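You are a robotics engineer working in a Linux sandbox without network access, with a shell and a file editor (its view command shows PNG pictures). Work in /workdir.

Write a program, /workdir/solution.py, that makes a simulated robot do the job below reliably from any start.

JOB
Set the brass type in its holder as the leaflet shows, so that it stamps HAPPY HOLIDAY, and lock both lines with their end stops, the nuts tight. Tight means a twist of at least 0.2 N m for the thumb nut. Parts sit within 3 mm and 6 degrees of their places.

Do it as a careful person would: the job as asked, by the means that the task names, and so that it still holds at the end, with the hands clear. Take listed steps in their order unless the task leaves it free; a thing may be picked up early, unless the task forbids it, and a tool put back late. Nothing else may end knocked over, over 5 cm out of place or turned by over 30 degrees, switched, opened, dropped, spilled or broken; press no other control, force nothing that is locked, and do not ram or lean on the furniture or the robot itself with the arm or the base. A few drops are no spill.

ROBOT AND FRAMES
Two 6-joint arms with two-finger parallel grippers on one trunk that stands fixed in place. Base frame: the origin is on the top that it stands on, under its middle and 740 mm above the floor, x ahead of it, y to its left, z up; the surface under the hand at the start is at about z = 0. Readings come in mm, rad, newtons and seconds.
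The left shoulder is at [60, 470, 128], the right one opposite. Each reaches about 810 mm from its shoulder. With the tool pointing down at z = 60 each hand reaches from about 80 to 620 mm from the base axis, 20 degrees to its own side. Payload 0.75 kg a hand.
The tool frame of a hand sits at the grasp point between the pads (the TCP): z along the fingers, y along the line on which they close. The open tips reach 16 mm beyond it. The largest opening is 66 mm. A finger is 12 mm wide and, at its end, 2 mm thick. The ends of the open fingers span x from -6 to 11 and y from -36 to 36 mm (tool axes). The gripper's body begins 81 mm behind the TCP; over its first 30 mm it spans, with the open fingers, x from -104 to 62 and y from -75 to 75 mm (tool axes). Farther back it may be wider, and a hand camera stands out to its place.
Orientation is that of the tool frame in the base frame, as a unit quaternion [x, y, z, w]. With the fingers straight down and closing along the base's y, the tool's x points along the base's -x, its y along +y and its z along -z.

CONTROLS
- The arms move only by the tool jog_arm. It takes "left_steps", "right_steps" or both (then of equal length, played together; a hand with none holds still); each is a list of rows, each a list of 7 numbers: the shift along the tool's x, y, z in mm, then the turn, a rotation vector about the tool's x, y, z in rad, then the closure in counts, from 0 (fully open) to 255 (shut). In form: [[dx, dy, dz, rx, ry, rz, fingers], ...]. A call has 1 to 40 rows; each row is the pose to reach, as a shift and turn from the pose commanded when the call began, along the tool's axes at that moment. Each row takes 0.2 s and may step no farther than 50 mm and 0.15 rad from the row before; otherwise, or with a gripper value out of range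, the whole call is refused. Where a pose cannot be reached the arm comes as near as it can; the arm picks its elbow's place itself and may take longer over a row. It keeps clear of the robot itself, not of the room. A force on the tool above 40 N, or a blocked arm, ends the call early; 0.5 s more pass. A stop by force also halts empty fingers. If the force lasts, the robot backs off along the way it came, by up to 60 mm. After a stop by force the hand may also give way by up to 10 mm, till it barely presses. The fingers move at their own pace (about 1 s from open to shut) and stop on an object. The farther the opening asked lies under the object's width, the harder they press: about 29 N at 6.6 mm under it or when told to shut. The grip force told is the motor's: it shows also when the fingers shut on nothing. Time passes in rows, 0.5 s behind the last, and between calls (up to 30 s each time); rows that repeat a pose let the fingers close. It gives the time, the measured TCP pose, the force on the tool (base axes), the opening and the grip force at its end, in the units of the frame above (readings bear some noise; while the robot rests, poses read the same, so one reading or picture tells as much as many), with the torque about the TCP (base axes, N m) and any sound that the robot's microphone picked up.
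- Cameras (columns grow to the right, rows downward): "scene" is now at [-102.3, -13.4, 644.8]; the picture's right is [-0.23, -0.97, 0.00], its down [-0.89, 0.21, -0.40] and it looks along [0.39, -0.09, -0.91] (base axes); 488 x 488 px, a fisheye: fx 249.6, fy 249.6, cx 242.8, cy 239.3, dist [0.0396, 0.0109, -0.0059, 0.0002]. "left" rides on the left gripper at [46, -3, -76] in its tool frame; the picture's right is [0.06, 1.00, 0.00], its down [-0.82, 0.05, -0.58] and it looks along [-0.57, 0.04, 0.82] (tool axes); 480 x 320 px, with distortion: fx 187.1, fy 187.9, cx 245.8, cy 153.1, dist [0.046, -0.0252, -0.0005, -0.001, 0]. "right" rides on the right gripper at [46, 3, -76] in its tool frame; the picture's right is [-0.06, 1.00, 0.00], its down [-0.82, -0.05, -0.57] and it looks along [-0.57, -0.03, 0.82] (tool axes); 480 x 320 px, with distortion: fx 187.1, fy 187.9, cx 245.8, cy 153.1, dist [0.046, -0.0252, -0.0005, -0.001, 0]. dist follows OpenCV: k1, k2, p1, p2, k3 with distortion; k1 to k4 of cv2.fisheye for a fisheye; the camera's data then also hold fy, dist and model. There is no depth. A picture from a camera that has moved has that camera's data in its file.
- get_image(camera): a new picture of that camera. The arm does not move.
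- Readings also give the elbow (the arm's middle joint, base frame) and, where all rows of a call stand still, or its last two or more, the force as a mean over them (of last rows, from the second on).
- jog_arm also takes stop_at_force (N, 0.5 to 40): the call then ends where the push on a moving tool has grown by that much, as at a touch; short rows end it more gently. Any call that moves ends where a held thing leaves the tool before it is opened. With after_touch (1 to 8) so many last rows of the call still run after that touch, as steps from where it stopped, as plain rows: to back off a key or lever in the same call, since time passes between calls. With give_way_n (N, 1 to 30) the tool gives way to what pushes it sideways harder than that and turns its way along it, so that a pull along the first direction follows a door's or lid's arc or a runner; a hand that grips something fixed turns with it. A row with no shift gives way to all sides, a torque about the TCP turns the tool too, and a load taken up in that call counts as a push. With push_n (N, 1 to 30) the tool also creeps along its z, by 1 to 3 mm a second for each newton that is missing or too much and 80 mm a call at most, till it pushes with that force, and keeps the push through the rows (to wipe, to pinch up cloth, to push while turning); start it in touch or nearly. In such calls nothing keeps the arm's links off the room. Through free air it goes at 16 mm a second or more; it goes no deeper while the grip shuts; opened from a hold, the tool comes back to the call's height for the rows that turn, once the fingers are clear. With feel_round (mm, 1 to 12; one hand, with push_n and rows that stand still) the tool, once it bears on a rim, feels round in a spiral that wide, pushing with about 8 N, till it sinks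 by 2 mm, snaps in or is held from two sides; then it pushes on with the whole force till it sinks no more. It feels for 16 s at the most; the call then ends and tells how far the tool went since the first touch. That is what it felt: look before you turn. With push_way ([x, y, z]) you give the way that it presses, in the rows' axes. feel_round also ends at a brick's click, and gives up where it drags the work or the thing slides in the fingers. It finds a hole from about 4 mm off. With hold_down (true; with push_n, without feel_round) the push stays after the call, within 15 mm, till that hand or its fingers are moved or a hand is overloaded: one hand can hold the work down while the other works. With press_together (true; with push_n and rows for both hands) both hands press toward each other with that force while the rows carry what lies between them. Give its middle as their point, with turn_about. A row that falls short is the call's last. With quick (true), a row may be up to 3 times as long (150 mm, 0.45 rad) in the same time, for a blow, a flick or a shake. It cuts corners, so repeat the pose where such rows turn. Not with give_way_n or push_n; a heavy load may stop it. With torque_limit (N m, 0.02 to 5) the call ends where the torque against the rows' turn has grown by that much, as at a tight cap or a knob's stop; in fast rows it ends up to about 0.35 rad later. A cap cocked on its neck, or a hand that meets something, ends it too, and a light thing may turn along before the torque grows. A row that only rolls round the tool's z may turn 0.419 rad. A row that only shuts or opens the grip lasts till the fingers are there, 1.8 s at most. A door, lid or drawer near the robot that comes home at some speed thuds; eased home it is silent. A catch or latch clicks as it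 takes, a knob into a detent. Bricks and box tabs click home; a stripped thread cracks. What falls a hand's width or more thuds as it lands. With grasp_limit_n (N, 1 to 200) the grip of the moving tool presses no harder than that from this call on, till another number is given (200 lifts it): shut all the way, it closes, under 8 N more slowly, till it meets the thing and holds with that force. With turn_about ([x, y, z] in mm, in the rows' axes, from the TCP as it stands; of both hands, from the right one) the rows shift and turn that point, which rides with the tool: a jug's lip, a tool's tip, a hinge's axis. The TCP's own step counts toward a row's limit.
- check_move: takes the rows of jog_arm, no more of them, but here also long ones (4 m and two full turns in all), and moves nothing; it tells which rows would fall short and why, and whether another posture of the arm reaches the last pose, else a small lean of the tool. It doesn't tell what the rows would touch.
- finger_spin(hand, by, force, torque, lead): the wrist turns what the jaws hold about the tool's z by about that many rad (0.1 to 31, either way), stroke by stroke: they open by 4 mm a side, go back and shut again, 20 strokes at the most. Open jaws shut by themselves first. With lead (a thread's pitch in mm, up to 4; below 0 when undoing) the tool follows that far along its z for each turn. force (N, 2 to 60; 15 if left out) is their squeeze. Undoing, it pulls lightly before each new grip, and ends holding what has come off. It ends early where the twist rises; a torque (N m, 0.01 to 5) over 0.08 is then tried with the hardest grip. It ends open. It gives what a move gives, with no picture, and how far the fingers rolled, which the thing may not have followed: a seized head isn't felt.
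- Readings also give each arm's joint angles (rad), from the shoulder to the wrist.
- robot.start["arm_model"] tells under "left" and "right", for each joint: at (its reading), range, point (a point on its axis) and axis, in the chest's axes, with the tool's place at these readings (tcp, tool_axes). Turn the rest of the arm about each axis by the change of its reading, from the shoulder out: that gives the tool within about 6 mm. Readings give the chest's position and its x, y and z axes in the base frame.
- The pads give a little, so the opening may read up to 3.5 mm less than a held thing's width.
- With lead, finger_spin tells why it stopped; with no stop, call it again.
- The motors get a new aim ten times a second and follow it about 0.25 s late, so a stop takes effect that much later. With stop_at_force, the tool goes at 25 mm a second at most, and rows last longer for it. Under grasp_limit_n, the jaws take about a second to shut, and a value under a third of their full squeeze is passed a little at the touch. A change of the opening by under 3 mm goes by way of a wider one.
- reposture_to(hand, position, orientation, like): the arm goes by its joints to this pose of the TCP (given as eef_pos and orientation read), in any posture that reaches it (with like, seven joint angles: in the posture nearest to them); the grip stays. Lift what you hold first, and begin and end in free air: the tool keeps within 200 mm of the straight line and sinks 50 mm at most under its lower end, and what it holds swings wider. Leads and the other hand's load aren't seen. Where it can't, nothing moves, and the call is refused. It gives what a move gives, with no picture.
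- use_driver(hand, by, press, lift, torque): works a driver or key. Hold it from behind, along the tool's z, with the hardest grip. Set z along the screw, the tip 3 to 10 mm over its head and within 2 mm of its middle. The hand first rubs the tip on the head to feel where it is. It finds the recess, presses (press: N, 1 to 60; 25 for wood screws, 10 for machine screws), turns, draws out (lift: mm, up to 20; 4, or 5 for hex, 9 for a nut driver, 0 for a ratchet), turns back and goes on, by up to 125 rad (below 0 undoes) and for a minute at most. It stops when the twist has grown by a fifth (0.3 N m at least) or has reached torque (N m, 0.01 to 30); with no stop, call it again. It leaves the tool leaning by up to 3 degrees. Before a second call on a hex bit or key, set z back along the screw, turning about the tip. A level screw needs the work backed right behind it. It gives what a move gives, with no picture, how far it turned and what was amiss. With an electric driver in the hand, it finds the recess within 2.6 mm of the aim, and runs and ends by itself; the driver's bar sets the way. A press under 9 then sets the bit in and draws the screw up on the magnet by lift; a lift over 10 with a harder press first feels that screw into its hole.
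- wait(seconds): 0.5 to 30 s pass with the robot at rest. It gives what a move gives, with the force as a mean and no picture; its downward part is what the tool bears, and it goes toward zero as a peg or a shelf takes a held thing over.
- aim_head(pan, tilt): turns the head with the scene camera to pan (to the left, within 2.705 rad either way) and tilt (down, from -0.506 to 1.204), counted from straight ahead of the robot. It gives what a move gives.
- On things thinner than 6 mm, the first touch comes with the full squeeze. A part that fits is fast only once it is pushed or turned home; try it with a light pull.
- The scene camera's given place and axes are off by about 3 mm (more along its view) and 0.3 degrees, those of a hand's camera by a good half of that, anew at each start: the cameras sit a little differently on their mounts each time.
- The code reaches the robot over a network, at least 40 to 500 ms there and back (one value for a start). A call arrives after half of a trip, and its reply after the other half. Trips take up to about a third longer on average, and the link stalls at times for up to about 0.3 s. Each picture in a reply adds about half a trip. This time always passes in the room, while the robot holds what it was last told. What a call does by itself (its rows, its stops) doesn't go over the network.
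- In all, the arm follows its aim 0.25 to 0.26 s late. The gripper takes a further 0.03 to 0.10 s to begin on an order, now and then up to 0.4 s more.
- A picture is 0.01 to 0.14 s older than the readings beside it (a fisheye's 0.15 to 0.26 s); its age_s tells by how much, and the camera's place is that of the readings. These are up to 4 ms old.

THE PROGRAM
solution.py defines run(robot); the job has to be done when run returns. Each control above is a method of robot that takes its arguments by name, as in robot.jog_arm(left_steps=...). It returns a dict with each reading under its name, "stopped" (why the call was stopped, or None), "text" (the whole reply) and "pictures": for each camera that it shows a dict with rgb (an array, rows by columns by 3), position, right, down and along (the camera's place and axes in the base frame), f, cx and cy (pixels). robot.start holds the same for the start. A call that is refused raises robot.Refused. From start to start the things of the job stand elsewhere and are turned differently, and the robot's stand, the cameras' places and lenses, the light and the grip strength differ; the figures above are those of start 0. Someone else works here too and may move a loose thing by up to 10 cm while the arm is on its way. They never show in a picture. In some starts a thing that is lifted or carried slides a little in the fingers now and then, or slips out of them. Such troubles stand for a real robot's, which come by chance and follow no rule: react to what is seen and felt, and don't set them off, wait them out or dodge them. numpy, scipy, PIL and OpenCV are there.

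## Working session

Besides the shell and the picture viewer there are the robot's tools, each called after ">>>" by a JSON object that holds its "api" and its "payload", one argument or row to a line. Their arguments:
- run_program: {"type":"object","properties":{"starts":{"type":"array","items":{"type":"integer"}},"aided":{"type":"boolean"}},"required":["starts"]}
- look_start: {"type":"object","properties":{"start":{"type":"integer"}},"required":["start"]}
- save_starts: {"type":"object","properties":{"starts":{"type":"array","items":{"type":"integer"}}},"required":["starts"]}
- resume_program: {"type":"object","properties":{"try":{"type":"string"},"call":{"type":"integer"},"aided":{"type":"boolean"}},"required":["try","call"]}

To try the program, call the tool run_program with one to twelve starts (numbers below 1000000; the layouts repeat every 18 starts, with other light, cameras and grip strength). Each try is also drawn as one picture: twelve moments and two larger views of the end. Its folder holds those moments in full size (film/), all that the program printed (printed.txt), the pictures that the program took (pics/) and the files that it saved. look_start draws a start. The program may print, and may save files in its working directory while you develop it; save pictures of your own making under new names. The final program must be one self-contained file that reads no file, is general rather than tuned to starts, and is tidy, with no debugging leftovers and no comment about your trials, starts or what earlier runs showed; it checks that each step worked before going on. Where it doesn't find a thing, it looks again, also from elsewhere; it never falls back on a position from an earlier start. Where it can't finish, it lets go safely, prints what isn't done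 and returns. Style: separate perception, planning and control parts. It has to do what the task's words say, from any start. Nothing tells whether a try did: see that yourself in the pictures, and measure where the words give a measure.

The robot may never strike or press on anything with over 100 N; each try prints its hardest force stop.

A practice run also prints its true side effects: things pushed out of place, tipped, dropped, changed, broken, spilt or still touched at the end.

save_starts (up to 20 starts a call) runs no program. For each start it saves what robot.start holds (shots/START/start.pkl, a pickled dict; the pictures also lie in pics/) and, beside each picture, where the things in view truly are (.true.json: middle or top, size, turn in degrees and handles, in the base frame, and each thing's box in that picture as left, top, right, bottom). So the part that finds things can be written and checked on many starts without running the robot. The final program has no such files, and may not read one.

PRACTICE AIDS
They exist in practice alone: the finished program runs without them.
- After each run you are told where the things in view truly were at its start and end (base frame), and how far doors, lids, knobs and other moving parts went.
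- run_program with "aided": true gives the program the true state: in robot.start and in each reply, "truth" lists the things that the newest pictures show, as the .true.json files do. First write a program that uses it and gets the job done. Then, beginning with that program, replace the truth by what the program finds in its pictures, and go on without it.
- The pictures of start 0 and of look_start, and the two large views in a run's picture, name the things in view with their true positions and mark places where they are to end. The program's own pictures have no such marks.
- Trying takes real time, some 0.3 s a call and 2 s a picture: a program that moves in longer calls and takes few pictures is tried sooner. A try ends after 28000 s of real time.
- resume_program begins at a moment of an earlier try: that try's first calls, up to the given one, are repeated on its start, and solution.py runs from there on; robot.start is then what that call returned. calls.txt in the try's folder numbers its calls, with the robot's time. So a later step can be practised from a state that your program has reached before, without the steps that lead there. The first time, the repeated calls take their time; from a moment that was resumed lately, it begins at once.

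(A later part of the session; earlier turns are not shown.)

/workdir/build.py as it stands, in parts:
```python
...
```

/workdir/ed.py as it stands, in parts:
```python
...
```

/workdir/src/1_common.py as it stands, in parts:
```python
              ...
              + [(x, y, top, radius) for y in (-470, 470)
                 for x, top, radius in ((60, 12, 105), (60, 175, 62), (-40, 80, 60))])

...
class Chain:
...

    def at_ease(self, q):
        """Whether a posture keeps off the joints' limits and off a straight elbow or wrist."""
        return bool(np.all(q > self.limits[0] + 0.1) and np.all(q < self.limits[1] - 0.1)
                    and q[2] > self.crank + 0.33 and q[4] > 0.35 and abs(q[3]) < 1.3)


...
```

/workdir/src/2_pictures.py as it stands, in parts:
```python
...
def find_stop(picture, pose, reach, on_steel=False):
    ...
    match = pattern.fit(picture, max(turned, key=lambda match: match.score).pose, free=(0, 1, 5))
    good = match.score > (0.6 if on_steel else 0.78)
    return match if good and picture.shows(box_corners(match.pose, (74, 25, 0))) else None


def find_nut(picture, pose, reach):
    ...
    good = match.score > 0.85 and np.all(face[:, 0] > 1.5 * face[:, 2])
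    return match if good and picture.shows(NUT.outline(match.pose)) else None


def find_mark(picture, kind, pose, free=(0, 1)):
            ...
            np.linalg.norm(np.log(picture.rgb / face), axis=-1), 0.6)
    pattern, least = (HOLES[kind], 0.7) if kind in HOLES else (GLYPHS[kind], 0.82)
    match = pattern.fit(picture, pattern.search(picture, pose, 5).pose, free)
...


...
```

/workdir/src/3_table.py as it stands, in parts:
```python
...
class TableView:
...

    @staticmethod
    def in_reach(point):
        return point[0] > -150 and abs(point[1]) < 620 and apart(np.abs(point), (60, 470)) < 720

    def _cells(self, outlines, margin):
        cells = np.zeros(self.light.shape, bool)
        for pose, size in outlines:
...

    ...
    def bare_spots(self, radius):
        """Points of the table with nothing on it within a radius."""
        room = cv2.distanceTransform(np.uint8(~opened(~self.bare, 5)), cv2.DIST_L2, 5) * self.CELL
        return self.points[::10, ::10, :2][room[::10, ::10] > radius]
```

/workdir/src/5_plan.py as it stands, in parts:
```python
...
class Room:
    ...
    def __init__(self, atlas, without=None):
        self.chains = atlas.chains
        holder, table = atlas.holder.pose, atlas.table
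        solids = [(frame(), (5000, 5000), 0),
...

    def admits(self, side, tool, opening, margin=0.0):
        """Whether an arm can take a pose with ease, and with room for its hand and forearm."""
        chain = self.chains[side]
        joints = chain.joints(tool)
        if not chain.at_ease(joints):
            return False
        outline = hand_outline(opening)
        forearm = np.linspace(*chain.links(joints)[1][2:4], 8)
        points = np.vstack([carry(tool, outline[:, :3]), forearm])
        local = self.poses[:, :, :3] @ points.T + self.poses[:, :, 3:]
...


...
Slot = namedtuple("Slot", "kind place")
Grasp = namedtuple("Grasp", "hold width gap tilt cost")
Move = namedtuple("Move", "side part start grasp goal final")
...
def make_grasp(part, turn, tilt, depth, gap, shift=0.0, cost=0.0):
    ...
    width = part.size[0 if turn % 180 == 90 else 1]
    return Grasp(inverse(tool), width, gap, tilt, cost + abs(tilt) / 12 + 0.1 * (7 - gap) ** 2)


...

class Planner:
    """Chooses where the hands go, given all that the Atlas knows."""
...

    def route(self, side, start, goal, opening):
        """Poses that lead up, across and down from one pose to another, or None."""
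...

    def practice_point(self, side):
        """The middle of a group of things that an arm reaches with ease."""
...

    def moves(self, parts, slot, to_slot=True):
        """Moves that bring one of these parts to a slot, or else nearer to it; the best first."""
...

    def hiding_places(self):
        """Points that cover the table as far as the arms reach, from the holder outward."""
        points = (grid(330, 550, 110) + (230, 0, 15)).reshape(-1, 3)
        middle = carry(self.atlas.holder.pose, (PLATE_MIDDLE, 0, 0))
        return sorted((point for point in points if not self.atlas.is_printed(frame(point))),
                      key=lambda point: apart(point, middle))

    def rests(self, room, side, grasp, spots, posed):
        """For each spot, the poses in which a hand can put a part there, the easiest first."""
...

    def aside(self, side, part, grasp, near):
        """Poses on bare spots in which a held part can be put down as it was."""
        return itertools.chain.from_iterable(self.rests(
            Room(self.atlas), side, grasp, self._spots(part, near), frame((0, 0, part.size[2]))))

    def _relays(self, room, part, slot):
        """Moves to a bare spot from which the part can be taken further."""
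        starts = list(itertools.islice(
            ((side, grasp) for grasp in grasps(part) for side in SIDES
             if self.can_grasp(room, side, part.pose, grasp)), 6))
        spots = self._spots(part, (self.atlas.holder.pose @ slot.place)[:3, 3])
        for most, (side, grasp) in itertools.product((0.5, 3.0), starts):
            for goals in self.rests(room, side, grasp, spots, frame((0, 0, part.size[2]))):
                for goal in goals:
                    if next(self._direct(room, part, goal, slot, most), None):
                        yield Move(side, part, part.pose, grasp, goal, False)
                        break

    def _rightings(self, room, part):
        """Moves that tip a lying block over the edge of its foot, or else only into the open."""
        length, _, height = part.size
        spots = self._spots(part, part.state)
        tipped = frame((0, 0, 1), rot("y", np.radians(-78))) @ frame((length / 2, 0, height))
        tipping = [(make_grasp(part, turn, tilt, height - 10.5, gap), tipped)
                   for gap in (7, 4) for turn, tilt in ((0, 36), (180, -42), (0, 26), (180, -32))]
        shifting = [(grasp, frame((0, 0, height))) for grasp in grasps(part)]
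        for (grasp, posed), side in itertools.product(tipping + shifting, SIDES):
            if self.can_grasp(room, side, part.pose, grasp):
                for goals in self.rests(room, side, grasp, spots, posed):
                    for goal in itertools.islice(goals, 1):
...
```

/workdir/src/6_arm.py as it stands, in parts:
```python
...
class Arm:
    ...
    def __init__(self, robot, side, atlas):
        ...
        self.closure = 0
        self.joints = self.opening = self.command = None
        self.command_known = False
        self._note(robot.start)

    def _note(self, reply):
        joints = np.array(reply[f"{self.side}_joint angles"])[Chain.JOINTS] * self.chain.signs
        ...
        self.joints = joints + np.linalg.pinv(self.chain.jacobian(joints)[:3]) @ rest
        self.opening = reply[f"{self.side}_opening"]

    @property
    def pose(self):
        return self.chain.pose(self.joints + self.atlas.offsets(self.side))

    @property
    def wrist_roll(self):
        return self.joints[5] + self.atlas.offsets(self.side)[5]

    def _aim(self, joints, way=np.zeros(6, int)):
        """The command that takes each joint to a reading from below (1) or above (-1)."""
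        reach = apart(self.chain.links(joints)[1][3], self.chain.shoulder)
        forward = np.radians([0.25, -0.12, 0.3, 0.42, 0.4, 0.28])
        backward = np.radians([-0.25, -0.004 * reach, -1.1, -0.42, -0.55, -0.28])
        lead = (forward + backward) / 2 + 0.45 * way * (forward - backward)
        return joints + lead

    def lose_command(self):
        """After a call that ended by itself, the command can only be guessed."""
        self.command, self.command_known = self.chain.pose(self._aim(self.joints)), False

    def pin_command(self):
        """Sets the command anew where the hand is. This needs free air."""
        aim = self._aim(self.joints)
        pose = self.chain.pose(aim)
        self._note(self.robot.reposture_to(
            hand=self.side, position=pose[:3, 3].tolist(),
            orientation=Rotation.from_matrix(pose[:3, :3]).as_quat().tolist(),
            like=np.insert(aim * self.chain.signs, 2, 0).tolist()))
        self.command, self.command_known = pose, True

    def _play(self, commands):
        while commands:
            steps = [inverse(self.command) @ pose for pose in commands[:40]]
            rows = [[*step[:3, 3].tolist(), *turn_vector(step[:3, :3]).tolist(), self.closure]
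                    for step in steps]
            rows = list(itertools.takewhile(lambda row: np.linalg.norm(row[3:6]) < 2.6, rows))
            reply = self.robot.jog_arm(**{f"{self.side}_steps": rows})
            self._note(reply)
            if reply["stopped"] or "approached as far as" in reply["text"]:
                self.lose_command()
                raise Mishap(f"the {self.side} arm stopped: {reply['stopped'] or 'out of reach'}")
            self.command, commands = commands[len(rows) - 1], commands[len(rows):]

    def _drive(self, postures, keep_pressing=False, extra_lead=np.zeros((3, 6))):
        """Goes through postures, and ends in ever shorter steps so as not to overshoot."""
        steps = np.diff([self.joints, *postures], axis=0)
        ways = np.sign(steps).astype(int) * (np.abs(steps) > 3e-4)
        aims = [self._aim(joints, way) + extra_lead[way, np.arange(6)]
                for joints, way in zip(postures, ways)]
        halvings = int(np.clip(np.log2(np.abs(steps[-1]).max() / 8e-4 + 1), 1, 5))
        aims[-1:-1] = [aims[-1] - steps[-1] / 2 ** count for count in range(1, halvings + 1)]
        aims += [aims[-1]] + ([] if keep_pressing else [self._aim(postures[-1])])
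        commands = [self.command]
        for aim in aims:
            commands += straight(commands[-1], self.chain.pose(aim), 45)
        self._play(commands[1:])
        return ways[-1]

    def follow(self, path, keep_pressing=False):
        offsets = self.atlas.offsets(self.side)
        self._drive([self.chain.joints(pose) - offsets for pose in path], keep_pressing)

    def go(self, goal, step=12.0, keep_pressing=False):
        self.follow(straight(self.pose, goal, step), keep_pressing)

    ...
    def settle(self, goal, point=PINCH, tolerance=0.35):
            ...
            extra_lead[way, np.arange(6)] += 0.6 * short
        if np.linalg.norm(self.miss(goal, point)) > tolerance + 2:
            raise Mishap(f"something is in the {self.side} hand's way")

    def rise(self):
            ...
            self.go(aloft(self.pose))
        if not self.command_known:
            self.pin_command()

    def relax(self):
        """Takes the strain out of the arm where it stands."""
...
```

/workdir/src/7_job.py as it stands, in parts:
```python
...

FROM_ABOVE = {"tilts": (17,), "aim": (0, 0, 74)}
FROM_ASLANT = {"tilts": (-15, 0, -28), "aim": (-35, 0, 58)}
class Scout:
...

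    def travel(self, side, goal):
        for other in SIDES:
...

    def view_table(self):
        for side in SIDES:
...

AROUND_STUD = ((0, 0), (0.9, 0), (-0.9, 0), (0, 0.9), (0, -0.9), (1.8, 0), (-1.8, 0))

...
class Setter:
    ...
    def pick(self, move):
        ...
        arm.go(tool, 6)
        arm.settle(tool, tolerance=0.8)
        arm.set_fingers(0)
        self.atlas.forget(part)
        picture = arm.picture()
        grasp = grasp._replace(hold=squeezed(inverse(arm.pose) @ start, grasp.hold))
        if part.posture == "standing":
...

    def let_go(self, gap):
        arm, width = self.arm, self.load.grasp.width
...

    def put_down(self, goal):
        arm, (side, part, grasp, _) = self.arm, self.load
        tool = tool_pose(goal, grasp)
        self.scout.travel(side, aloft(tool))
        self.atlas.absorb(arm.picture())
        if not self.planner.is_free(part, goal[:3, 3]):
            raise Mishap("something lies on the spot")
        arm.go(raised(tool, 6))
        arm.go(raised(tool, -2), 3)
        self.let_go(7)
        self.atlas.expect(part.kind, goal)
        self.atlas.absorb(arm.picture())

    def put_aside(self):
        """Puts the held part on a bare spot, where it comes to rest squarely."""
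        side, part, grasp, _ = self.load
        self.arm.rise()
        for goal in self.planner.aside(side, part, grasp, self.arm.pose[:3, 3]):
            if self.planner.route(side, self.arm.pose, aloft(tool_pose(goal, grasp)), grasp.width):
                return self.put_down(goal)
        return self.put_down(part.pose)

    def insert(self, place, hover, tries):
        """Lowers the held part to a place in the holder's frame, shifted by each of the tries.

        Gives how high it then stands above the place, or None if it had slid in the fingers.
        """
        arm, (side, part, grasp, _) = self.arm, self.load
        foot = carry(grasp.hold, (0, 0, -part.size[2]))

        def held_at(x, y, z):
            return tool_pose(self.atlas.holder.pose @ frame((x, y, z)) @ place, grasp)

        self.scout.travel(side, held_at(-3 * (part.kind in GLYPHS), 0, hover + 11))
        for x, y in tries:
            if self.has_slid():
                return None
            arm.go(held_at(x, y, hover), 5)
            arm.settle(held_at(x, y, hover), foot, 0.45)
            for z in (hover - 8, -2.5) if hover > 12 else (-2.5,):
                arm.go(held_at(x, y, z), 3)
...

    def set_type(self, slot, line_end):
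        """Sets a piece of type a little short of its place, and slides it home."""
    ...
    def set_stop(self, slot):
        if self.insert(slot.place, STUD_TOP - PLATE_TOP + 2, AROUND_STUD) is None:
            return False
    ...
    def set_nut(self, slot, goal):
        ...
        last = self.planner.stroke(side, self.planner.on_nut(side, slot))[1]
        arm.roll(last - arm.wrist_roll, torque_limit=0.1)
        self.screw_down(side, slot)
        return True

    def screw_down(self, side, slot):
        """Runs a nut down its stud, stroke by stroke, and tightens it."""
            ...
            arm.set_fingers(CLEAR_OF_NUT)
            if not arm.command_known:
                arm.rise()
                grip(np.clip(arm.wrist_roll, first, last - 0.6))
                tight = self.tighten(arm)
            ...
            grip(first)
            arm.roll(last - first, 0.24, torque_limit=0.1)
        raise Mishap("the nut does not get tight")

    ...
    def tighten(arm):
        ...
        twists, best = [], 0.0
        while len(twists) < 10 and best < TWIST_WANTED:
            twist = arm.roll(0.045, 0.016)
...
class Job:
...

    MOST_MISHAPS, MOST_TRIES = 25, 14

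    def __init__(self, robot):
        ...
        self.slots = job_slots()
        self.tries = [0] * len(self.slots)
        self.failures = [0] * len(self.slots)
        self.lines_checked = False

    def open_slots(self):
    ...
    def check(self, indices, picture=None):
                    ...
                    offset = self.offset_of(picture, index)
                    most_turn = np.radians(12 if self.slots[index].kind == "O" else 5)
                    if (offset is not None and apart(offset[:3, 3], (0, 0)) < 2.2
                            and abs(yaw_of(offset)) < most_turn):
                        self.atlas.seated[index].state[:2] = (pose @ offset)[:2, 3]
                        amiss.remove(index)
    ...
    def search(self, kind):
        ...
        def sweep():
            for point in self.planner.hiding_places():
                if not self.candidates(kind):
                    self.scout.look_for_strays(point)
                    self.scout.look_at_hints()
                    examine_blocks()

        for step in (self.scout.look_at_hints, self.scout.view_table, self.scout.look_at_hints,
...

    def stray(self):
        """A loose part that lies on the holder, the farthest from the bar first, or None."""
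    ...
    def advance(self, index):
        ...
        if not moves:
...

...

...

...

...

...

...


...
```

```bash
cd /workdir; rm -rf src_bak2; cp -r src src_bak2; cat > e1.py <<'E'
from ed import *
sub('src/1_common.py',
'''    def at_ease(self, q):
        """Whether a posture keeps off the joints' limits and off a straight elbow or wrist."""
        return bool(np.all(q > self.limits[0] + 0.1) and np.all(q < self.limits[1] - 0.1)
                    and q[2] > self.crank + 0.33 and q[4] > 0.35 and abs(q[3]) < 1.3)
''','''    def at_ease(self, q, lenient=False):
        """Whether a posture keeps off the joints' limits and off a straight elbow or wrist."""
        spare = 0.04 if lenient else 0.11
        return bool(np.all(q > self.limits[0] + spare) and np.all(q < self.limits[1] - spare)
                    and q[2] > self.crank + 0.13 + 1.8 * spare and q[4] > 0.24 + spare
                    and abs(q[3]) < 1.41 - spare)
''',
'((60, 12, 105), (60, 175, 62), (-40, 80, 60))','((60, 12, 105), (60, 175, 70), (-40, 80, 60))')
sub('src/2_pictures.py',
'''    good = match.score > (0.6 if on_steel else 0.78)''','''    good = match.score > (0.52 if on_steel else 0.78)''',
'''    return match if good and picture.shows(NUT.outline(match.pose)) else None
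''','''    good = good and picture.shows(NUT.outline(match.pose))
    return match if good and find_mark(picture, "nut", match.pose) is not None else None
''',
'(HOLES[kind], 0.7) if kind in HOLES','(HOLES[kind], 0.6) if kind in HOLES')
sub('src/3_table.py',
'''    def in_reach(point):
        return point[0] > -150 and abs(point[1]) < 620 and apart(np.abs(point), (60, 470)) < 720
''','''    def in_reach(point):
        """Whether a hand gets there. Beside and behind the arms' bases it does not."""
        x, y = point[0], abs(point[1])
        return x > -150 and y < (470 if x < 185 else 680) and apart((x, y), (60, 470)) < 720
''',
'''        """Points of the table with nothing on it within a radius."""
        room = cv2.distanceTransform(np.uint8(~opened(~self.bare, 5)), cv2.DIST_L2, 5) * self.CELL
        return self.points[::10, ::10, :2][room[::10, ::10] > radius]
''','''        """Points of the table, well away from its edges, with nothing on it within a radius."""
        room = cv2.distanceTransform(np.uint8(~opened(~self.bare, 5)), cv2.DIST_L2, 5) * self.CELL
        spots = self.points[::10, ::10, :2][room[::10, ::10] > radius]
        return spots[np.all(np.abs(spots - (270, 0)) < (250, 450), axis=1)]
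''')
sub('src/5_plan.py',
'''        self.chains = atlas.chains
        holder, table''','''        self.atlas = atlas
        holder, table''',
'''        """Whether an arm can take a pose with ease, and with room for its hand and forearm."""
        chain = self.chains[side]
        joints = chain.joints(tool)
        if not chain.at_ease(joints):
''','''        """Whether an arm can take a pose with ease, and with room for its hand and forearm.

        A margin below zero is for going on with a plan that has shifted a little.
        """
        chain = self.atlas.chains[side]
        joints = chain.joints(tool)
        if not chain.at_ease(joints - self.atlas.offsets(side), lenient=margin < 0):
''',
'namedtuple("Grasp", "hold width gap tilt cost")','namedtuple("Grasp", "hold width gap turn tilt shift cost")',
'''    return Grasp(inverse(tool), width, gap, tilt, cost + abs(tilt) / 12 + 0.1 * (7 - gap) ** 2)
''','''    cost += abs(tilt) / 12 + 0.1 * (7 - gap) ** 2
    return Grasp(inverse(tool), width, gap, turn, tilt, shift, cost)
''')
between('src/5_plan.py','    def route(self, side','    def practice_point','''    def routes(self, side, start, goal, opening, margins=(20, 0, -3)):
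        """Paths that lead up, across and down from one pose to another, the roomiest first."""
        room, up, over = Room(self.atlas), aloft(start), aloft(goal)
        detours, offered = ((700, 0), (480, 115), (400, 140), (320, 170), (250, 220)), set()
        for margin, detour in itertools.product(margins, detours):
            stations = [up, *(self.drawn_in(side, end, *detour) for end in (up, over)), over]
            across = sum((self._swing(side, *leg) for leg in itertools.pairwise(stations)), [])
            away = [min(apart(pose[:3, 3], end[:3, 3]) for end in (up, over)) for pose in across]
            if detour not in offered and all(
                    room.admits(side, pose, opening, min(margin, 0.12 * distance))
                    for pose, distance in zip(across, away)):
                offered.add(detour)
                yield straight(start, up, 12) + across + straight(over, goal, 12)

    def retreat(self, side, start):
        """Poses that lead up, straight back toward the shoulder, and round to the parking pose."""
        up = aloft(start)
        back = self.drawn_in(side, up, 260, 220)
        return (straight(start, up, 12) + straight(up, back, 28)
                + self._swing(side, back, self.parking(side)))

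''')
between('src/5_plan.py','    def moves(self, parts','    @staticmethod\n    def _suits_slot','''    def _grips(self, room, pose, choice):
        """Each way in which a hand can take a part, with the best depth and gap for it."""
        taken = set()
        for grasp, side in itertools.product(choice, SIDES):
            way = side, grasp.turn, grasp.tilt, grasp.shift
            if way not in taken and self.can_grasp(room, side, pose, grasp):
                taken.add(way)
                yield side, grasp

    def moves(self, parts, slot, to_slot=True):
        """Moves that bring one of these parts to a slot, or else nearer to it; the best first."""
        rooms = {part: Room(self.atlas, part) for part in parts}
        standing = [part for part in parts if part.posture == "standing"]
        direct = [move for part in standing * to_slot
                  for move in self._direct(rooms[part], part, part.pose, slot)]
        found = itertools.chain(
            sorted(direct, key=self._cost),
            *(self._relays(rooms[part], part, slot) for part in standing),
            *(self._rightings(rooms[part], part) for part in parts if part not in standing))
        return filter(self._has_routes, found)

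    def _has_routes(self, move):
        start, goal = (aloft(tool_pose(pose, move.grasp)) for pose in (move.start, move.goal))
        legs = ((self.parking(move.side), start, WIDE_OPEN), (start, goal, move.grasp.width))
        return all(any(self.routes(move.side, *leg, margins=(0,))) for leg in legs)

    def _cost(self, move):
        return move.grasp.cost + sum(self.strain(move.side, tool_pose(pose, move.grasp))
                                     for pose in (move.start, move.goal))

    def _direct(self, room, part, pose, slot, most=np.inf):
        """Moves from a pose into the slot."""
        goal = self.atlas.holder.pose @ slot.place
        choice = [grasp for grasp in grasps(part)
                  if grasp.cost < most and self._suits_slot(part.kind, grasp)]
        goal_turns = np.arange(0, 2 * np.pi, np.pi / 3) if part.kind == "nut" else (0,)
        for start_turn in (0, np.pi) if part.kind in SAME_WHEN_TURNED else (0,):
            start = pose @ level(0, 0, 0, start_turn)
            for side, grasp in self._grips(room, start, choice):
                end = min((goal @ level(0, 0, 0, turn) for turn in goal_turns),
                          key=lambda end: self.strain(side, tool_pose(end, grasp)))
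                if self.can_grasp(room, side, end, grasp._replace(gap=3)):
                    yield Move(side, part, start, grasp, end, True)

''')
between('src/5_plan.py','    def hiding_places','    def rests','''    def hiding_places(self):
        """Points that cover the table as far as the arms reach."""
        points = (grid(330, 550, 110) + (230, 0, 15)).reshape(-1, 3)
        return [point for point in points
                if TableView.in_reach(point) and not self.atlas.is_printed(frame(point))]

''')
between('src/5_plan.py','    def _relays',None,'''    def _relays(self, room, part, slot):
        """Moves to a bare spot from which the part can be taken further."""
        grips = list(itertools.islice(self._grips(room, part.pose, grasps(part)), 10))
        spots = self._spots(part, (self.atlas.holder.pose @ slot.place)[:3, 3])
        for most, (side, grasp) in itertools.product((0.5, 3.0), grips):
            rests = self.rests(room, side, grasp, spots, frame((0, 0, part.size[2])))
            goals = (next((goal for goal in goals if any(self._direct(room, part, goal, slot, most))),
                          None) for goals in rests)
            for goal in itertools.islice((goal for goal in goals if goal is not None), 3):
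                yield Move(side, part, part.pose, grasp, goal, False)

    def _rightings(self, room, part):
        """Moves that tip a lying block over the edge of its foot, or else only into the open."""
        length, _, height = part.size
        spots = self._spots(part, part.state)
        tipped = frame((0, 0, 1), rot("y", np.radians(-78))) @ frame((length / 2, 0, height))
        tipping = [make_grasp(part, turn, tilt, height - np.clip(height / 2, 9.3, 10.5), gap)
                   for gap in (7, 4) for turn, tilt in ((0, 36), (180, -42), (0, 28), (180, -34))]
        for choice, posed in ((tipping, tipped), (grasps(part), frame((0, 0, height)))):
            for side, grasp in self._grips(room, part.pose, choice):
                goals = (next(goals, None) for goals in self.rests(room, side, grasp, spots, posed))
                for goal in itertools.islice((goal for goal in goals if goal is not None), 3):
                    yield Move(side, part, part.pose, grasp, goal, False)
''')
sub('src/6_arm.py',
'''        self.joints = self.opening = self.command = None
''','''        self.joints = self.opening = self.time = self.command = None
''',
'''        self.opening = reply[f"{self.side}_opening"]
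''','''        self.opening, self.time = reply[f"{self.side}_opening"], reply["time_s"]
''',
'''        self.command_known = False
        self._note(robot.start)
''','''        self.command_known = False
        self._note(robot.start)
        self.lose_command()
''')
between('src/6_arm.py','    def pin_command','    def _drive','''    def pin_command(self):
        """Sets a guessed command anew where the hand is. This needs free air."""
        if self.command_known:
            return
        aim = self._aim(self.joints)
        pose = self.chain.pose(aim)
        try:
            self._note(self.robot.reposture_to(
                hand=self.side, position=pose[:3, 3].tolist(),
                orientation=Rotation.from_matrix(pose[:3, :3]).as_quat().tolist(),
                like=np.insert(aim * self.chain.signs, 2, 0).tolist()))
        except self.robot.Refused:
            return
        self.command, self.command_known = pose, True

    def _rows(self, commands):
        steps = [inverse(self.command) @ pose for pose in commands]
        return [[*step[:3, 3].tolist(), *turn_vector(step[:3, :3]).tolist(), self.closure]
                for step in steps]

    def can_follow(self, *paths):
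        """Asks the robot whether it gets along some paths without meeting itself."""
        poses = [pose for path in paths for pose in path[::-(len(path) // 18 + 1)][::-1]]
        offsets = self.atlas.offsets(self.side)
        rows = self._rows([self.chain.pose(self.chain.joints(pose) - offsets) for pose in poses])
        return "fall short" not in self.robot.check_move(**{f"{self.side}_steps": rows})["text"]

    def _play(self, commands):
        while commands:
            rows = list(itertools.takewhile(lambda row: np.linalg.norm(row[3:6]) < 2.6,
                                            self._rows(commands[:40])))
            reply = self.robot.jog_arm(**{f"{self.side}_steps": rows})
            self._note(reply)
            if reply["stopped"] or "approached as far as" in reply["text"]:
                self.lose_command()
                raise Mishap(f"the {self.side} arm stopped: {reply['stopped'] or 'out of reach'}")
            self.command, commands = commands[len(rows) - 1], commands[len(rows):]

''')
sub('src/6_arm.py',
'''        if np.linalg.norm(self.miss(goal, point)) > tolerance + 2:
            raise Mishap(f"something is in the {self.side} hand's way")
''','',
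'''        if not self.command_known:
            self.pin_command()

    def relax''','''        self.pin_command()

    def relax''',
'''    def _drive(self, postures, keep_pressing=False, extra_lead=np.zeros((3, 6))):''','''    def _drive(self, postures, extra_lead=np.zeros((3, 6))):''',
'''        aims += [aims[-1]] + ([] if keep_pressing else [self._aim(postures[-1])])''','''        aims += [aims[-1], self._aim(postures[-1])]''',
'''    def follow(self, path, keep_pressing=False):''','''    def follow(self, path):''',
''' for pose in path], keep_pressing)''',''' for pose in path])''',
'''    def go(self, goal, step=12.0, keep_pressing=False):
        self.follow(straight(self.pose, goal, step), keep_pressing)''','''    def go(self, goal, step=12.0):
        self.follow(straight(self.pose, goal, step))''')
between('src/7_job.py','    def travel(self','    def view_table','''    @property
    def has_time(self):
        return max(arm.time for arm in self.arms.values()) < TIME_ALLOWED

    def _route(self, side, start, goal, opening, *lead_in):
        """The first of the planner's routes that the robot finds no fault with, or None."""
        routes = itertools.islice(self.planner.routes(side, start, goal, opening), 3)
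        return next((path for path in routes if self.arms[side].can_follow(*lead_in, path)), None)

    def _route_from_here(self, side, goal):
        for other in SIDES:
            if other != side:
                self.park(other)
        return self._route(side, self.arms[side].pose, goal, self.arms[side].opening)

    def can_make(self, move):
        start, goal = (tool_pose(pose, move.grasp) for pose in (move.start, move.goal))
        there = self._route_from_here(move.side, start)
        return bool(there and self._route(move.side, start, goal, move.grasp.width, there))

    def try_travel(self, side, goal):
        """Takes a hand to a pose, with the other one parked. Tells whether there was a route."""
        path = self._route_from_here(side, goal)
        if path:
            self.arms[side].follow(path)
        return bool(path)

    def travel(self, side, goal):
        if not self.try_travel(side, goal):
            raise Mishap(f"no route for the {side} hand")

    def park(self, side):
        arm, home = self.arms[side], self.planner.parking(side)
        if apart(arm.pose[:3, 3], home[:3, 3]) > 60:
            path = self.atlas.table and self._route(side, arm.pose, home, WIDE_OPEN)
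            arm.follow(path or self.planner.retreat(side, arm.pose))
        arm.pin_command()

    def look_at(self, point, earlier=None, **wishes):
        """A picture of a point from the best pose that can be reached, or None."""
        earlier = [] if earlier is None else earlier
        for side, tool in itertools.islice(self.planner.views(point, earlier=earlier, **wishes), 8):
            if self.try_travel(side, tool):
                earlier.append(tool)
                picture = self.arms[side].picture()
                self.atlas.absorb(picture)
                return picture
        earlier.append(np.eye(4))
        return None

''')
sub('src/7_job.py',
'''FROM_ABOVE =''','''TIME_ALLOWED = 6000.0  # seconds, after which the job is given up
FROM_ABOVE =''',
'''        arm.settle(tool, tolerance=0.8)
        arm.set_fingers(0)
''','''        arm.settle(tool, tolerance=0.8)
        if arm.miss(tool)[2] < -3.5:
            raise Mishap(f"something is in the {move.side} hand's way")
        arm.set_fingers(0)
''',
'''AROUND_STUD =''','''MOST_SLIDE = {"stop": 2.5, "nut": 1.6}
AROUND_STUD =''')
between('src/7_job.py','        picture = arm.picture()\n        grasp = grasp._replace(hold=squeezed','    def let_go','''        hold, offset = squeezed(inverse(arm.pose) @ start, grasp.hold), np.eye(4)
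        if part.posture == "lying":
            grasp = grasp._replace(width=max(arm.opening + 1, 10.5))
        elif part.kind in GLYPHS:
            offset = find_mark(arm.picture(), part.kind, arm.pose @ hold)
        if offset is None or not -4 < arm.opening - grasp.width < 1:
            arm.set_fingers(move.grasp.width + 2 * grasp.gap)
            raise Mishap(f"{part.kind} is not between the fingers as it should be")
        grasp = grasp._replace(hold=hold @ frame(0.6 * offset[:3, 3]))
        self.load = Load(move.side, part, grasp, hold @ offset)
        return True

    def is_holding(self):
        return self.load is not None and self.arm.opening > self.load.grasp.width / 2

    def has_slid(self):
        """Whether the held part has left the place that it had between the fingers."""
        _, part, grasp, mark = self.load
        picture = self.arm.picture()
        self.atlas.absorb_words(picture)
        if not self.is_holding():
            raise Mishap(f"{part.kind} has slipped out")
        offset = find_mark(picture, part.kind, self.arm.pose @ mark)
        if offset is None:
            return part.kind in GLYPHS
        if part.kind in HOLES:
            grasp = grasp._replace(hold=mark @ frame(offset[:3, 3] / 2))
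            self.load = self.load._replace(grasp=grasp)
        return apart(offset[:3, 3], (0, 0)) > MOST_SLIDE.get(part.kind, 1.4)

''')
between('src/7_job.py','    def put_down(self','    def set_type','''    def put_down(self, goal):
        """Puts the held part down. Tells False if it could not get there, or the spot is taken."""
        arm, (side, part, grasp, _) = self.arm, self.load
        tool = tool_pose(goal, grasp)
        if not self.scout.try_travel(side, aloft(tool)):
            return False
        self.atlas.absorb(arm.picture())
        if not self.planner.is_free(part, goal[:3, 3]):
            return False
        arm.go(raised(tool, 6))
        arm.go(raised(tool, -2), 3)
        self.let_go(7)
        self.atlas.expect(part.kind, goal)
        self.atlas.absorb(arm.picture())
        return True

    def put_aside(self):
        """Puts the held part on a bare spot, where it comes to rest squarely."""
        side, part, grasp, _ = self.load
        self.arm.rise()
        spots = self.planner.aside(side, part, grasp, self.arm.pose[:3, 3])
        if not any(map(self.put_down, spots)):
            self.scout.park(side)
            raise Mishap(f"no spot to put {part.kind} on")

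    def insert(self, place, hover, tries):
        """Lowers the held part to a place in the holder's frame, shifted by each of the tries.

        Gives how high it then stands above the place, or None if it had slid in the fingers.
        """
        arm, (side, part, _, _) = self.arm, self.load

        def held_at(x, y, z):
            return tool_pose(self.atlas.holder.pose @ frame((x, y, z)) @ place, self.load.grasp)

        self.scout.travel(side, held_at(-3 * (part.kind in GLYPHS), 0, hover + 11))
        for x, y in tries:
            if self.has_slid():
                return None
            foot = carry(self.load.grasp.hold, (0, 0, -part.size[2]))
            arm.go(held_at(x, y, hover), 5)
            arm.settle(held_at(x, y, hover), foot, 0.45)
            for z in (hover - 10, -2.5) if hover > 12 else (-2.5,):
                arm.go(held_at(x, y, z), 3)
                height = -arm.miss(held_at(x, y, 0), foot)[2]
                if height > hover - 6.5:
                    break
            if height < max(3.0, hover / 4):
                return height
            arm.go(held_at(x, y, hover + 3), 5)
        raise Mishap(f"{part.kind} does not go into its place")

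''')
sub('src/7_job.py',
'STUD_TOP - PLATE_TOP + 2, AROUND','STUD_TOP - PLATE_TOP + 3.5, AROUND',
'''        arm.roll(last - arm.wrist_roll, torque_limit=0.1)
        self.screw_down(side, slot)
''','''        self.screw_down(side, slot, arm.roll(last - arm.wrist_roll, torque_limit=0.1) is None)
''',
'''    def screw_down(self, side, slot):''','''    def screw_down(self, side, slot, resists=False):''',
'''            if not arm.command_known:
                arm.rise()
                grip(np.clip(arm.wrist_roll, first, last - 0.6))''','''            if resists:
                arm.rise()
                grip(np.clip(arm.wrist_roll, first, last - 1.0))''',
'''            arm.roll(last - first, 0.24, torque_limit=0.1)
''','''            resists = arm.roll(last - first, 0.24, torque_limit=0.1) is None
''',
'''        while len(twists) < 10 and best''','''        while len(twists) < 20 and best''',
'''        self.tries = [0] * len(self.slots)
        self.failures = [0] * len(self.slots)
''','''        self.tries = [0] * len(self.slots)
        self.tried_grips, self.unsearched = [], []
        self.lost_at = None
''',
'''                    most_turn = np.radians(12 if self.slots[index].kind == "O" else 5)
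                    if (offset is not None and apart(offset[:3, 3], (0, 0)) < 2.2
                            and abs(yaw_of(offset)) < most_turn):
''','''                    kind = self.slots[index].kind
                    if (offset is not None
                            and apart(offset[:3, 3], (0, 0)) < (3.5 if kind == "stop" else 2.4)
                            and abs(yaw_of(offset)) < np.radians(12 if kind == "O" else 5)):
''',
'''            for point in self.planner.hiding_places():
                if not self.candidates(kind):
                    self.scout.look_for_strays(point)
                    self.scout.look_at_hints()
                    examine_blocks()
''','''            while self.unsearched and self.scout.has_time and not self.candidates(kind):
                self.scout.look_for_strays(self.unsearched.pop())
                self.scout.look_at_hints()
                examine_blocks()
''',
'''        self.tried_grips, self.unsearched = [], []
        self.lost_at = None
''','''        self.tried_grips, self.unsearched = [], []
''',
'''    def stray(self):''','''    def plan_search(self, point):
        """Lays out where to look for a missing part, from a point outward."""
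        self.unsearched = sorted(self.planner.hiding_places(), key=lambda spot: -apart(spot, point))

    def stray(self):''')
between('src/7_job.py','        moves = list(itertools.islice(moves, 1 + 3','    def confirm','''        move = self.choose(moves)
        if move is None:
            self.tried_grips.clear()
            raise Mishap(f"no way to bring {slot.kind} to its place")
        self.tried_grips.append((move.side, tool_pose(move.start, move.grasp)))
        if not self.setter.pick(move):
            return None
        self.tried_grips.clear()
        if move.final and self.set_part(index, move):
            self.confirm(index, move.side)
        elif move.final or not self.setter.put_down(move.goal):
            self.setter.put_aside()
        return None

    def choose(self, moves):
        """The first move that the robot can make, and whose grip has not just failed twice."""
        def failures(move):
            tool = tool_pose(move.start, move.grasp)
            return sum(side == move.side and apart(pose[:3, 3], tool[:3, 3]) < 5
                       and np.linalg.norm(turn_vector(pose[:3, :3] @ tool[:3, :3].T)) < 0.15
                       for side, pose in self.tried_grips)

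        return next((move for move in itertools.islice(moves, 40)
                     if failures(move) < 2 and self.scout.can_make(move)), None)

''')
between('src/7_job.py','    def free_hands','    def start_afresh','''    def free_hands(self):
        if self.setter.is_holding():
            self.setter.put_aside()
        elif self.setter.load:
            self.plan_search(self.setter.arm.pose[:3, 3])
            self.setter.load = None
        for arm in self.scout.arms.values():
            if arm.closure == 255:
                arm.set_fingers(arm.opening + 10)
            arm.rise()
            arm.set_fingers(WIDE_OPEN)

''')
between('src/7_job.py','    def prepare',None,'''    def prepare(self):
        self.free_hands()
        self.scout.view_table()
        self.plan_search(carry(self.atlas.holder.pose, (PLATE_MIDDLE, 0, 0)))
        for side in SIDES:
            if self.atlas.words_seen(side) < 9:
                self.scout.calibrate(side)
        self.scout.look_at_hints()

    def attempt(self, step, *arguments):
        """Takes a step, and tells whether it went without a mishap."""
        try:
            step(*arguments)
        except (Mishap, self.robot.Refused) as mishap:
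            print(f"Setback: {mishap}")
            return False
        return True

    def recover(self, step):
        """Takes a step that may need several attempts."""
        return any(self.attempt(step) for _ in range(4))

    def next_step(self, index):
        if self.slots[index].kind == "stop" and not self.lines_checked:
            self.check_type()
            self.lines_checked = self.open_slots()[0] == index
        else:
            self.tries[index] += 1
            self.advance(index)

    def work(self):
        while self.open_slots() and self.scout.has_time:
            index = self.open_slots()[0]
            if self.tries[index] == self.MOST_TRIES:
                return
            if not self.attempt(self.next_step, index):
                self.lines_checked = False
                if not self.recover(self.start_afresh):
                    return

    def check_result(self):
        """Has a last look at the type and the nuts; a stop under its nut cannot have moved."""
        self.free_hands()
        for index in self.check([index for index in self.atlas.seated
                                 if self.slots[index].kind != "stop"]):
            del self.atlas.seated[index]

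    def stand_clear(self):
        self.free_hands()
        for side in SIDES:
            self.scout.park(side)

    def finish(self):
        self.recover(self.check_result)
        self.recover(self.stand_clear)
        undone = [self.slots[index].kind for index in self.open_slots()]
        print("Not done: " + ", ".join(undone) if undone else "Both lines are set and locked.")


def run(robot):
    job = Job(robot)
    if job.recover(job.prepare):
        job.work()
    job.finish()
''')
sub('src/7_job.py','    MOST_MISHAPS, MOST_TRIES = 25, 14','    MOST_TRIES = 16')
between('src/5_plan.py','    def aside(self','    def _relays','''    def aside(self, side, part, grasp, near):
        """Poses on bare spots in which a held part can be put down as it was."""
        for goals in self.rests(Room(self.atlas), side, grasp, self._spots(part, near),
                                frame((0, 0, part.size[2]))):
            yield from itertools.islice(goals, 2)

''')
E
python3 e1.py && python3 build.py && python3 -c "import dev" && python3 t24.py
```

```text
[317.86  20.86   0.    -1.58] 20 (array([[  0.03,  -1.  ,   0.  , 301.33],
       [  1.  ,   0.03,   0.  , 334.99],
       [  0.  ,   0.  ,   1.  ,   0.  ],
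       [  0.  ,   0.  ,   0.  ,   1.  ]]), array([214.02, 135.58]))
**AADEHHILNOPPYYnnss []
* ('left', True, 0, 7) 0.3s
H ('left', True, 0, 7) 0.4s
A ('left', True, -24, 7) 0.3s
P ('left', True, 0, 7) 0.2s
P ('left', True, 0, 7) 0.1s
Y ('left', True, 0, 7) 0.2s
* ('left', True, -12, 7) 0.2s
H ('left', True, -24, 4) 0.2s
O ('right', True, 0, 7) 0.1s
L ('left', True, 0, 7) 0.1s
I ('right', False, 0, 7) 0.6s
D ('left', True, 0, 7) 0.2s
A ('left', False, 12, 7) 0.4s
Y ('right', False, 0, 7) 0.2s
stop ('left', True, 0, 7) 0.5s
stop ('left', True, 0, 7) 0.3s
nut ('left', True, 0, 7) 0.4s
(np.float64(-2.7), np.float64(2.7))
nut ('left', True, 0, 7) 0.3s
(np.float64(-2.7), np.float64(2.7))
('left', 28, array([[ -0.18,   0.5 ,   0.85, 126.4 ],
       [ -0.1 ,  -0.87,   0.49, -76.3 ],
       [  0.98,   0.  ,   0.21,  14.33],
       [  0.  ,   0.  ,   0.  ,   1.  ]]))
('left', -24, array([[ -0.,   1.,   0., 120.],
       [ -1.,  -0.,   0., -80.],
       [  0.,   0.,   1.,  22.],
       [  0.,   0.,   0.,   1.]]))
('left', 28, array([[ -0.18,   0.5 ,   0.85, 133.18],
       [ -0.1 ,  -0.87,   0.49, -72.39],
       [  0.98,   0.  ,   0.21,  15.99],
       [  0.  ,   0.  ,   0.  ,   1.  ]]))
67
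```

```bash
cd /workdir; cat > t30.py <<'E'
import pickle,time,glob
from prog import *
import dev
np.set_printoptions(suppress=True,linewidth=170,precision=2)
job=dev.restore('runs/014_start1/ck_80.pkl'); A=job.atlas; P=Planner(A)
rng=np.random.default_rng(0)
for h,w in ((10,22),(22,10),(17,22),(22,18)):
    res=[]; t=time.time()
    for k in range(14):
        spots=A.table.bare_spots(24); s=spots[rng.integers(len(spots))]
        b=Part('I',[*s,h,rng.uniform(-3,3)],(23.,w,h),'lying'); A.parts.append(b); m=next(P.moves([b],job_slots()[0]),None); A.parts.remove(b)
        res.append('none%s'%s.round() if m is None else ('T%d'%m.grasp.tilt if m.goal[2,0]>.5 else 'S%s'%s.round()))
    print(h,w,' '.join(res),'%.1f'%((time.time()-t)/14))
E
python3 t30.py
```

```text
10 22 T36 S[120.  20.] T36 T36 T36 T-42 T36 T36 T36 T36 S[100. 260.] T36 T36 S[ 280. -280.] 0.2
22 10 T36 T36 T36 T36 T36 T36 T-42 T-42 T36 S[ 40. 120.] T36 T36 T36 T36 0.2
17 22 S[500. 100.] S[480. -40.] T36 S[500. 280.] T36 T36 T36 S[  60. -300.] S[60. 60.] T36 T36 T28 S[100. -60.] S[ 240. -200.] 0.2
22 18 T36 S[480. -60.] T28 S[ 100. -320.] T36 T36 T-42 T36 T36 T36 T36 S[120. 340.] T-42 S[ 100. -120.] 0.2
```

```bash
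cd /workdir; cat > e2.py <<'E'
from ed import *
between('src/5_plan.py','    def moves(self, parts','    def _has_routes','''    def moves(self, parts, slot, to_slot=True):
        """Moves that bring one of these parts to a slot, or else nearer to it; the best first."""
        rooms = {part: Room(self.atlas, part) for part in parts}
        standing = [part for part in parts if part.posture == "standing"]
        lying = [part for part in parts if part not in standing]
        direct = [move for part in standing * to_slot
                  for move in self._direct(rooms[part], part, part.pose, slot)]
        found = itertools.chain(sorted(direct, key=self._cost),
                                *(self._relays(rooms[part], part, slot) for part in standing),
                                *(self._rightings(rooms[part], part) for part in lying),
                                *(self._relays(rooms[part], part, slot) for part in lying))
        return filter(self._has_routes, found)

''')
between('src/5_plan.py','    def rests(self',None,'''    def _rests(self, room, side, grasp, spots, posed, suits=lambda goal: True):
        """For each spot, the easiest pose in which a hand can put a part there."""
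        for spot in spots:
            goals = sorted((level(*spot, 0, yaw) @ posed for yaw in np.radians(range(0, 360, 30))),
                           key=lambda goal: self.strain(side, tool_pose(goal, grasp)))
            yield from itertools.islice((goal for goal in goals if self.can_grasp(
                room, side, goal, grasp) and suits(goal)), 1)

    def aside(self, side, part, grasp, near):
        """Poses on bare spots in which a held part can be put down as it was."""
        return self._rests(Room(self.atlas), side, grasp, self._spots(part, near),
                           frame((0, 0, part.size[2])))

    def _relays(self, room, part, slot):
        """Moves to a bare spot from which the part can be taken further."""
        def leads_on(most, pose):
            if part.posture == "standing":
                return any(self._direct(room, part, pose, slot, most))
            return any(self._grips(room, pose, tipping_grasps(part)[:2]))

        grips = list(itertools.islice(self._grips(room, part.pose, grasps(part)), 10))
        spots = self._spots(part, (self.atlas.holder.pose @ slot.place)[:3, 3])
        for most, (side, grasp) in itertools.product((0.5, 3.0), grips):
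            goals = self._rests(room, side, grasp, spots, frame((0, 0, part.size[2])),
                                functools.partial(leads_on, most))
            for goal in itertools.islice(goals, 3):
                yield Move(side, part, part.pose, grasp, goal, False)

    def _rightings(self, room, part):
        """Moves that turn a lying block up, so far that it falls on its foot when let go."""
        length, _, height = part.size
        spots = self._spots(part, part.state)
        tipped = frame((0, 0, 1), rot("y", np.radians(-78))) @ frame((length / 2, 0, height))
        for side, grasp in self._grips(room, part.pose, tipping_grasps(part)):
            for goal in itertools.islice(self._rests(room, side, grasp, spots, tipped), 3):
                yield Move(side, part, part.pose, grasp, goal, False)
''')
sub('src/5_plan.py','''class Planner:''','''def tipping_grasps(part):
    """The ways to take a lying block whose x points to its glyph, leaning so as to turn it up."""
    depth = part.size[2] - np.clip(part.size[2] / 2, 9.3, 10.5)
    return [make_grasp(part, turn, tilt, depth, gap) for gap in (7, 4)
            for turn, tilt in ((0, 36), (180, -42), (0, 28), (180, -34))]


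class Planner:''')
E
python3 e2.py && python3 build.py && python3 t30.py
cat > x_drop.py <<'E'
# dev experiment: drop parts on purpose, then let the job recover them
def drop_test(job, seed):
    rng=np.random.default_rng(seed); A=job.atlas; P=job.planner
    full=job_slots(); widths=np.array([TYPE_WIDTH[k] for k in 'OLID'])
    job.slots=[Slot(k,frame((x,-25.,PLATE_TOP+23))) for k,x in zip('OLID',widths/2-widths.cumsum())]+[full[15],full[17]]
    job.tries=[0]*6
    for slot,where in zip(job.slots,rng.permutation(['table','table','tray','holder']).tolist()+['table','table']):
        parts=[p for p in A.parts if p.kind==slot.kind]
        if not parts: continue
        try:
            m=job.choose(P.moves(parts,slot))
            if not m or not job.setter.pick(m): continue
            arm=job.setter.arm
            for k in range(200):
                if where=='table': sp=A.table.bare_spots(30); s=sp[rng.integers(len(sp))]
                elif where=='tray': s=carry(A.table.trays[rng.integers(len(A.table.trays))][0],(*rng.uniform(-50,50,2),0))[:2]
                else: s=carry(A.holder.pose,(rng.uniform(-170,10),rng.uniform(-45,45),0))[:2]
                a=rng.uniform(0,6.3); tool=frame((*s,85),pointing_down(rng.uniform(0,6.3),rng.uniform(-.25,.25))); end=frame((40*np.cos(a),40*np.sin(a),0))@tool
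                R_=Room(A)
                if R_.admits(m.side,tool,66,5) and R_.admits(m.side,end,66,5) and apart(s,(0,0))>170 and apart(np.abs(s),(60,470))>230 and job.scout.try_travel(m.side,tool): break
            T('DROP',slot.kind,where,s); arm.closure=0; arm.go(end,20); job.setter.load=None
        except Mishap: job.free_hands()
    job.recover(job.start_afresh)
    T('TRUTH',[(t.get('name'),t.get('middle'),t.get('size')) for t in R.truth])
E
cat >> hooks.py <<'E'
exec(open('/workdir/x_drop.py').read(), globals())
wrapm(Arm, 'can_follow', after=lambda r, c, a, *p: None if r else T('  CANNOT', a.side, ps(p[-1][-1]), R.last['text'][:150]))
E
python3 - <<'E'
import json
json.dump({str(s):'drop_test(job,%d)'%s for s in (0,3,4,6,7,8,9,10,11,13)},open('/workdir/plan.json','w'))
E
sed -i "s/^wrapm(Job, 'finish'.*/wrapm(Job, 'finish', before=lambda job: checkpoint(job, 'finish'))/" hooks.py; echo 2700 > cap.txt; ls resume.json 2>/dev/null; python3 -c "
import json;print(json.load(open('/workdir/shots/4/pics/000_scene.true.json')) if 0 else '')"; ls shots/4 shots/4/pics; head -c 600 shots/4/pics/*scene*.true.json
```

```text
10 22 T36 S[120.  20.] T36 T36 T36 T-42 T36 T36 T36 T36 S[100. 260.] T36 T36 S[ 280. -280.] 0.1
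22 10 T36 T36 T36 T36 T36 T36 T-42 T-42 T36 S[ 40. 120.] T36 T36 T36 T36 0.2
17 22 S[500. 100.] S[480. -40.] T36 S[500. 280.] T36 T36 T36 S[  60. -300.] S[60. 60.] T36 T36 T28 S[100. -60.] S[ 240. -200.] 0.2
22 18 T36 S[480. -60.] T28 S[ 100. -320.] T36 T36 T-42 T36 T36 T36 T36 S[120. 340.] T-42 S[ 100. -120.] 0.2

shots/4:
pics
start.pkl

shots/4/pics:
000_left.json
000_left.png
000_left.true.json
000_right.json
000_right.png
000_right.true.json
000_scene.json
000_scene.png
000_scene.true.json
{"time_s": 0.0, "things": [{"name": "brass star type", "centre": [434.0, 103.0, 12.0], "size": [14.0, 22.0, 23.0], "yaw": 145.0, "tilt": 0, "foot_top_z": [0.0, 23.0], "box": [317, 242, 325, 251]}, {"name": "brass type letter h", "centre": [372.0, 403.0, 17.0], "size": [17.0, 22.0, 23.0], "yaw": -99.0, "tilt": 0, "foot_top_z": [5.0, 28.0], "box": [232, 213, 240, 223]}, {"name": "brass type letter a", "centre": [359.0, -34.0, 17.0], "size": [18.0, 22.0, 23.0], "yaw": -113.0, "tilt": 0, "foot_top_z": [5.0, 28.0], "box": [345, 278, 356, 289]}, {"name": "brass type letter p", "centre": [94.0, 293.0
```

```bash
cd /workdir; sed -i "/T('TRUTH'/d" x_drop.py; cat >> hooks.py <<'E'
wrapm(Scout, 'view_table', after=lambda r, c, s: R.truth and T('TRUTH', [(t['name'].split()[-1], t['centre'], t.get('tilt'), t.get('yaw')) for t in (R.truth if isinstance(R.truth, list) else R.truth['things']) if t.get('tilt')]))
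E
python3 -c "import dev"; cat solution.py
```

```text
import sys
sys.path.insert(0, '/workdir')
from dev import run
```

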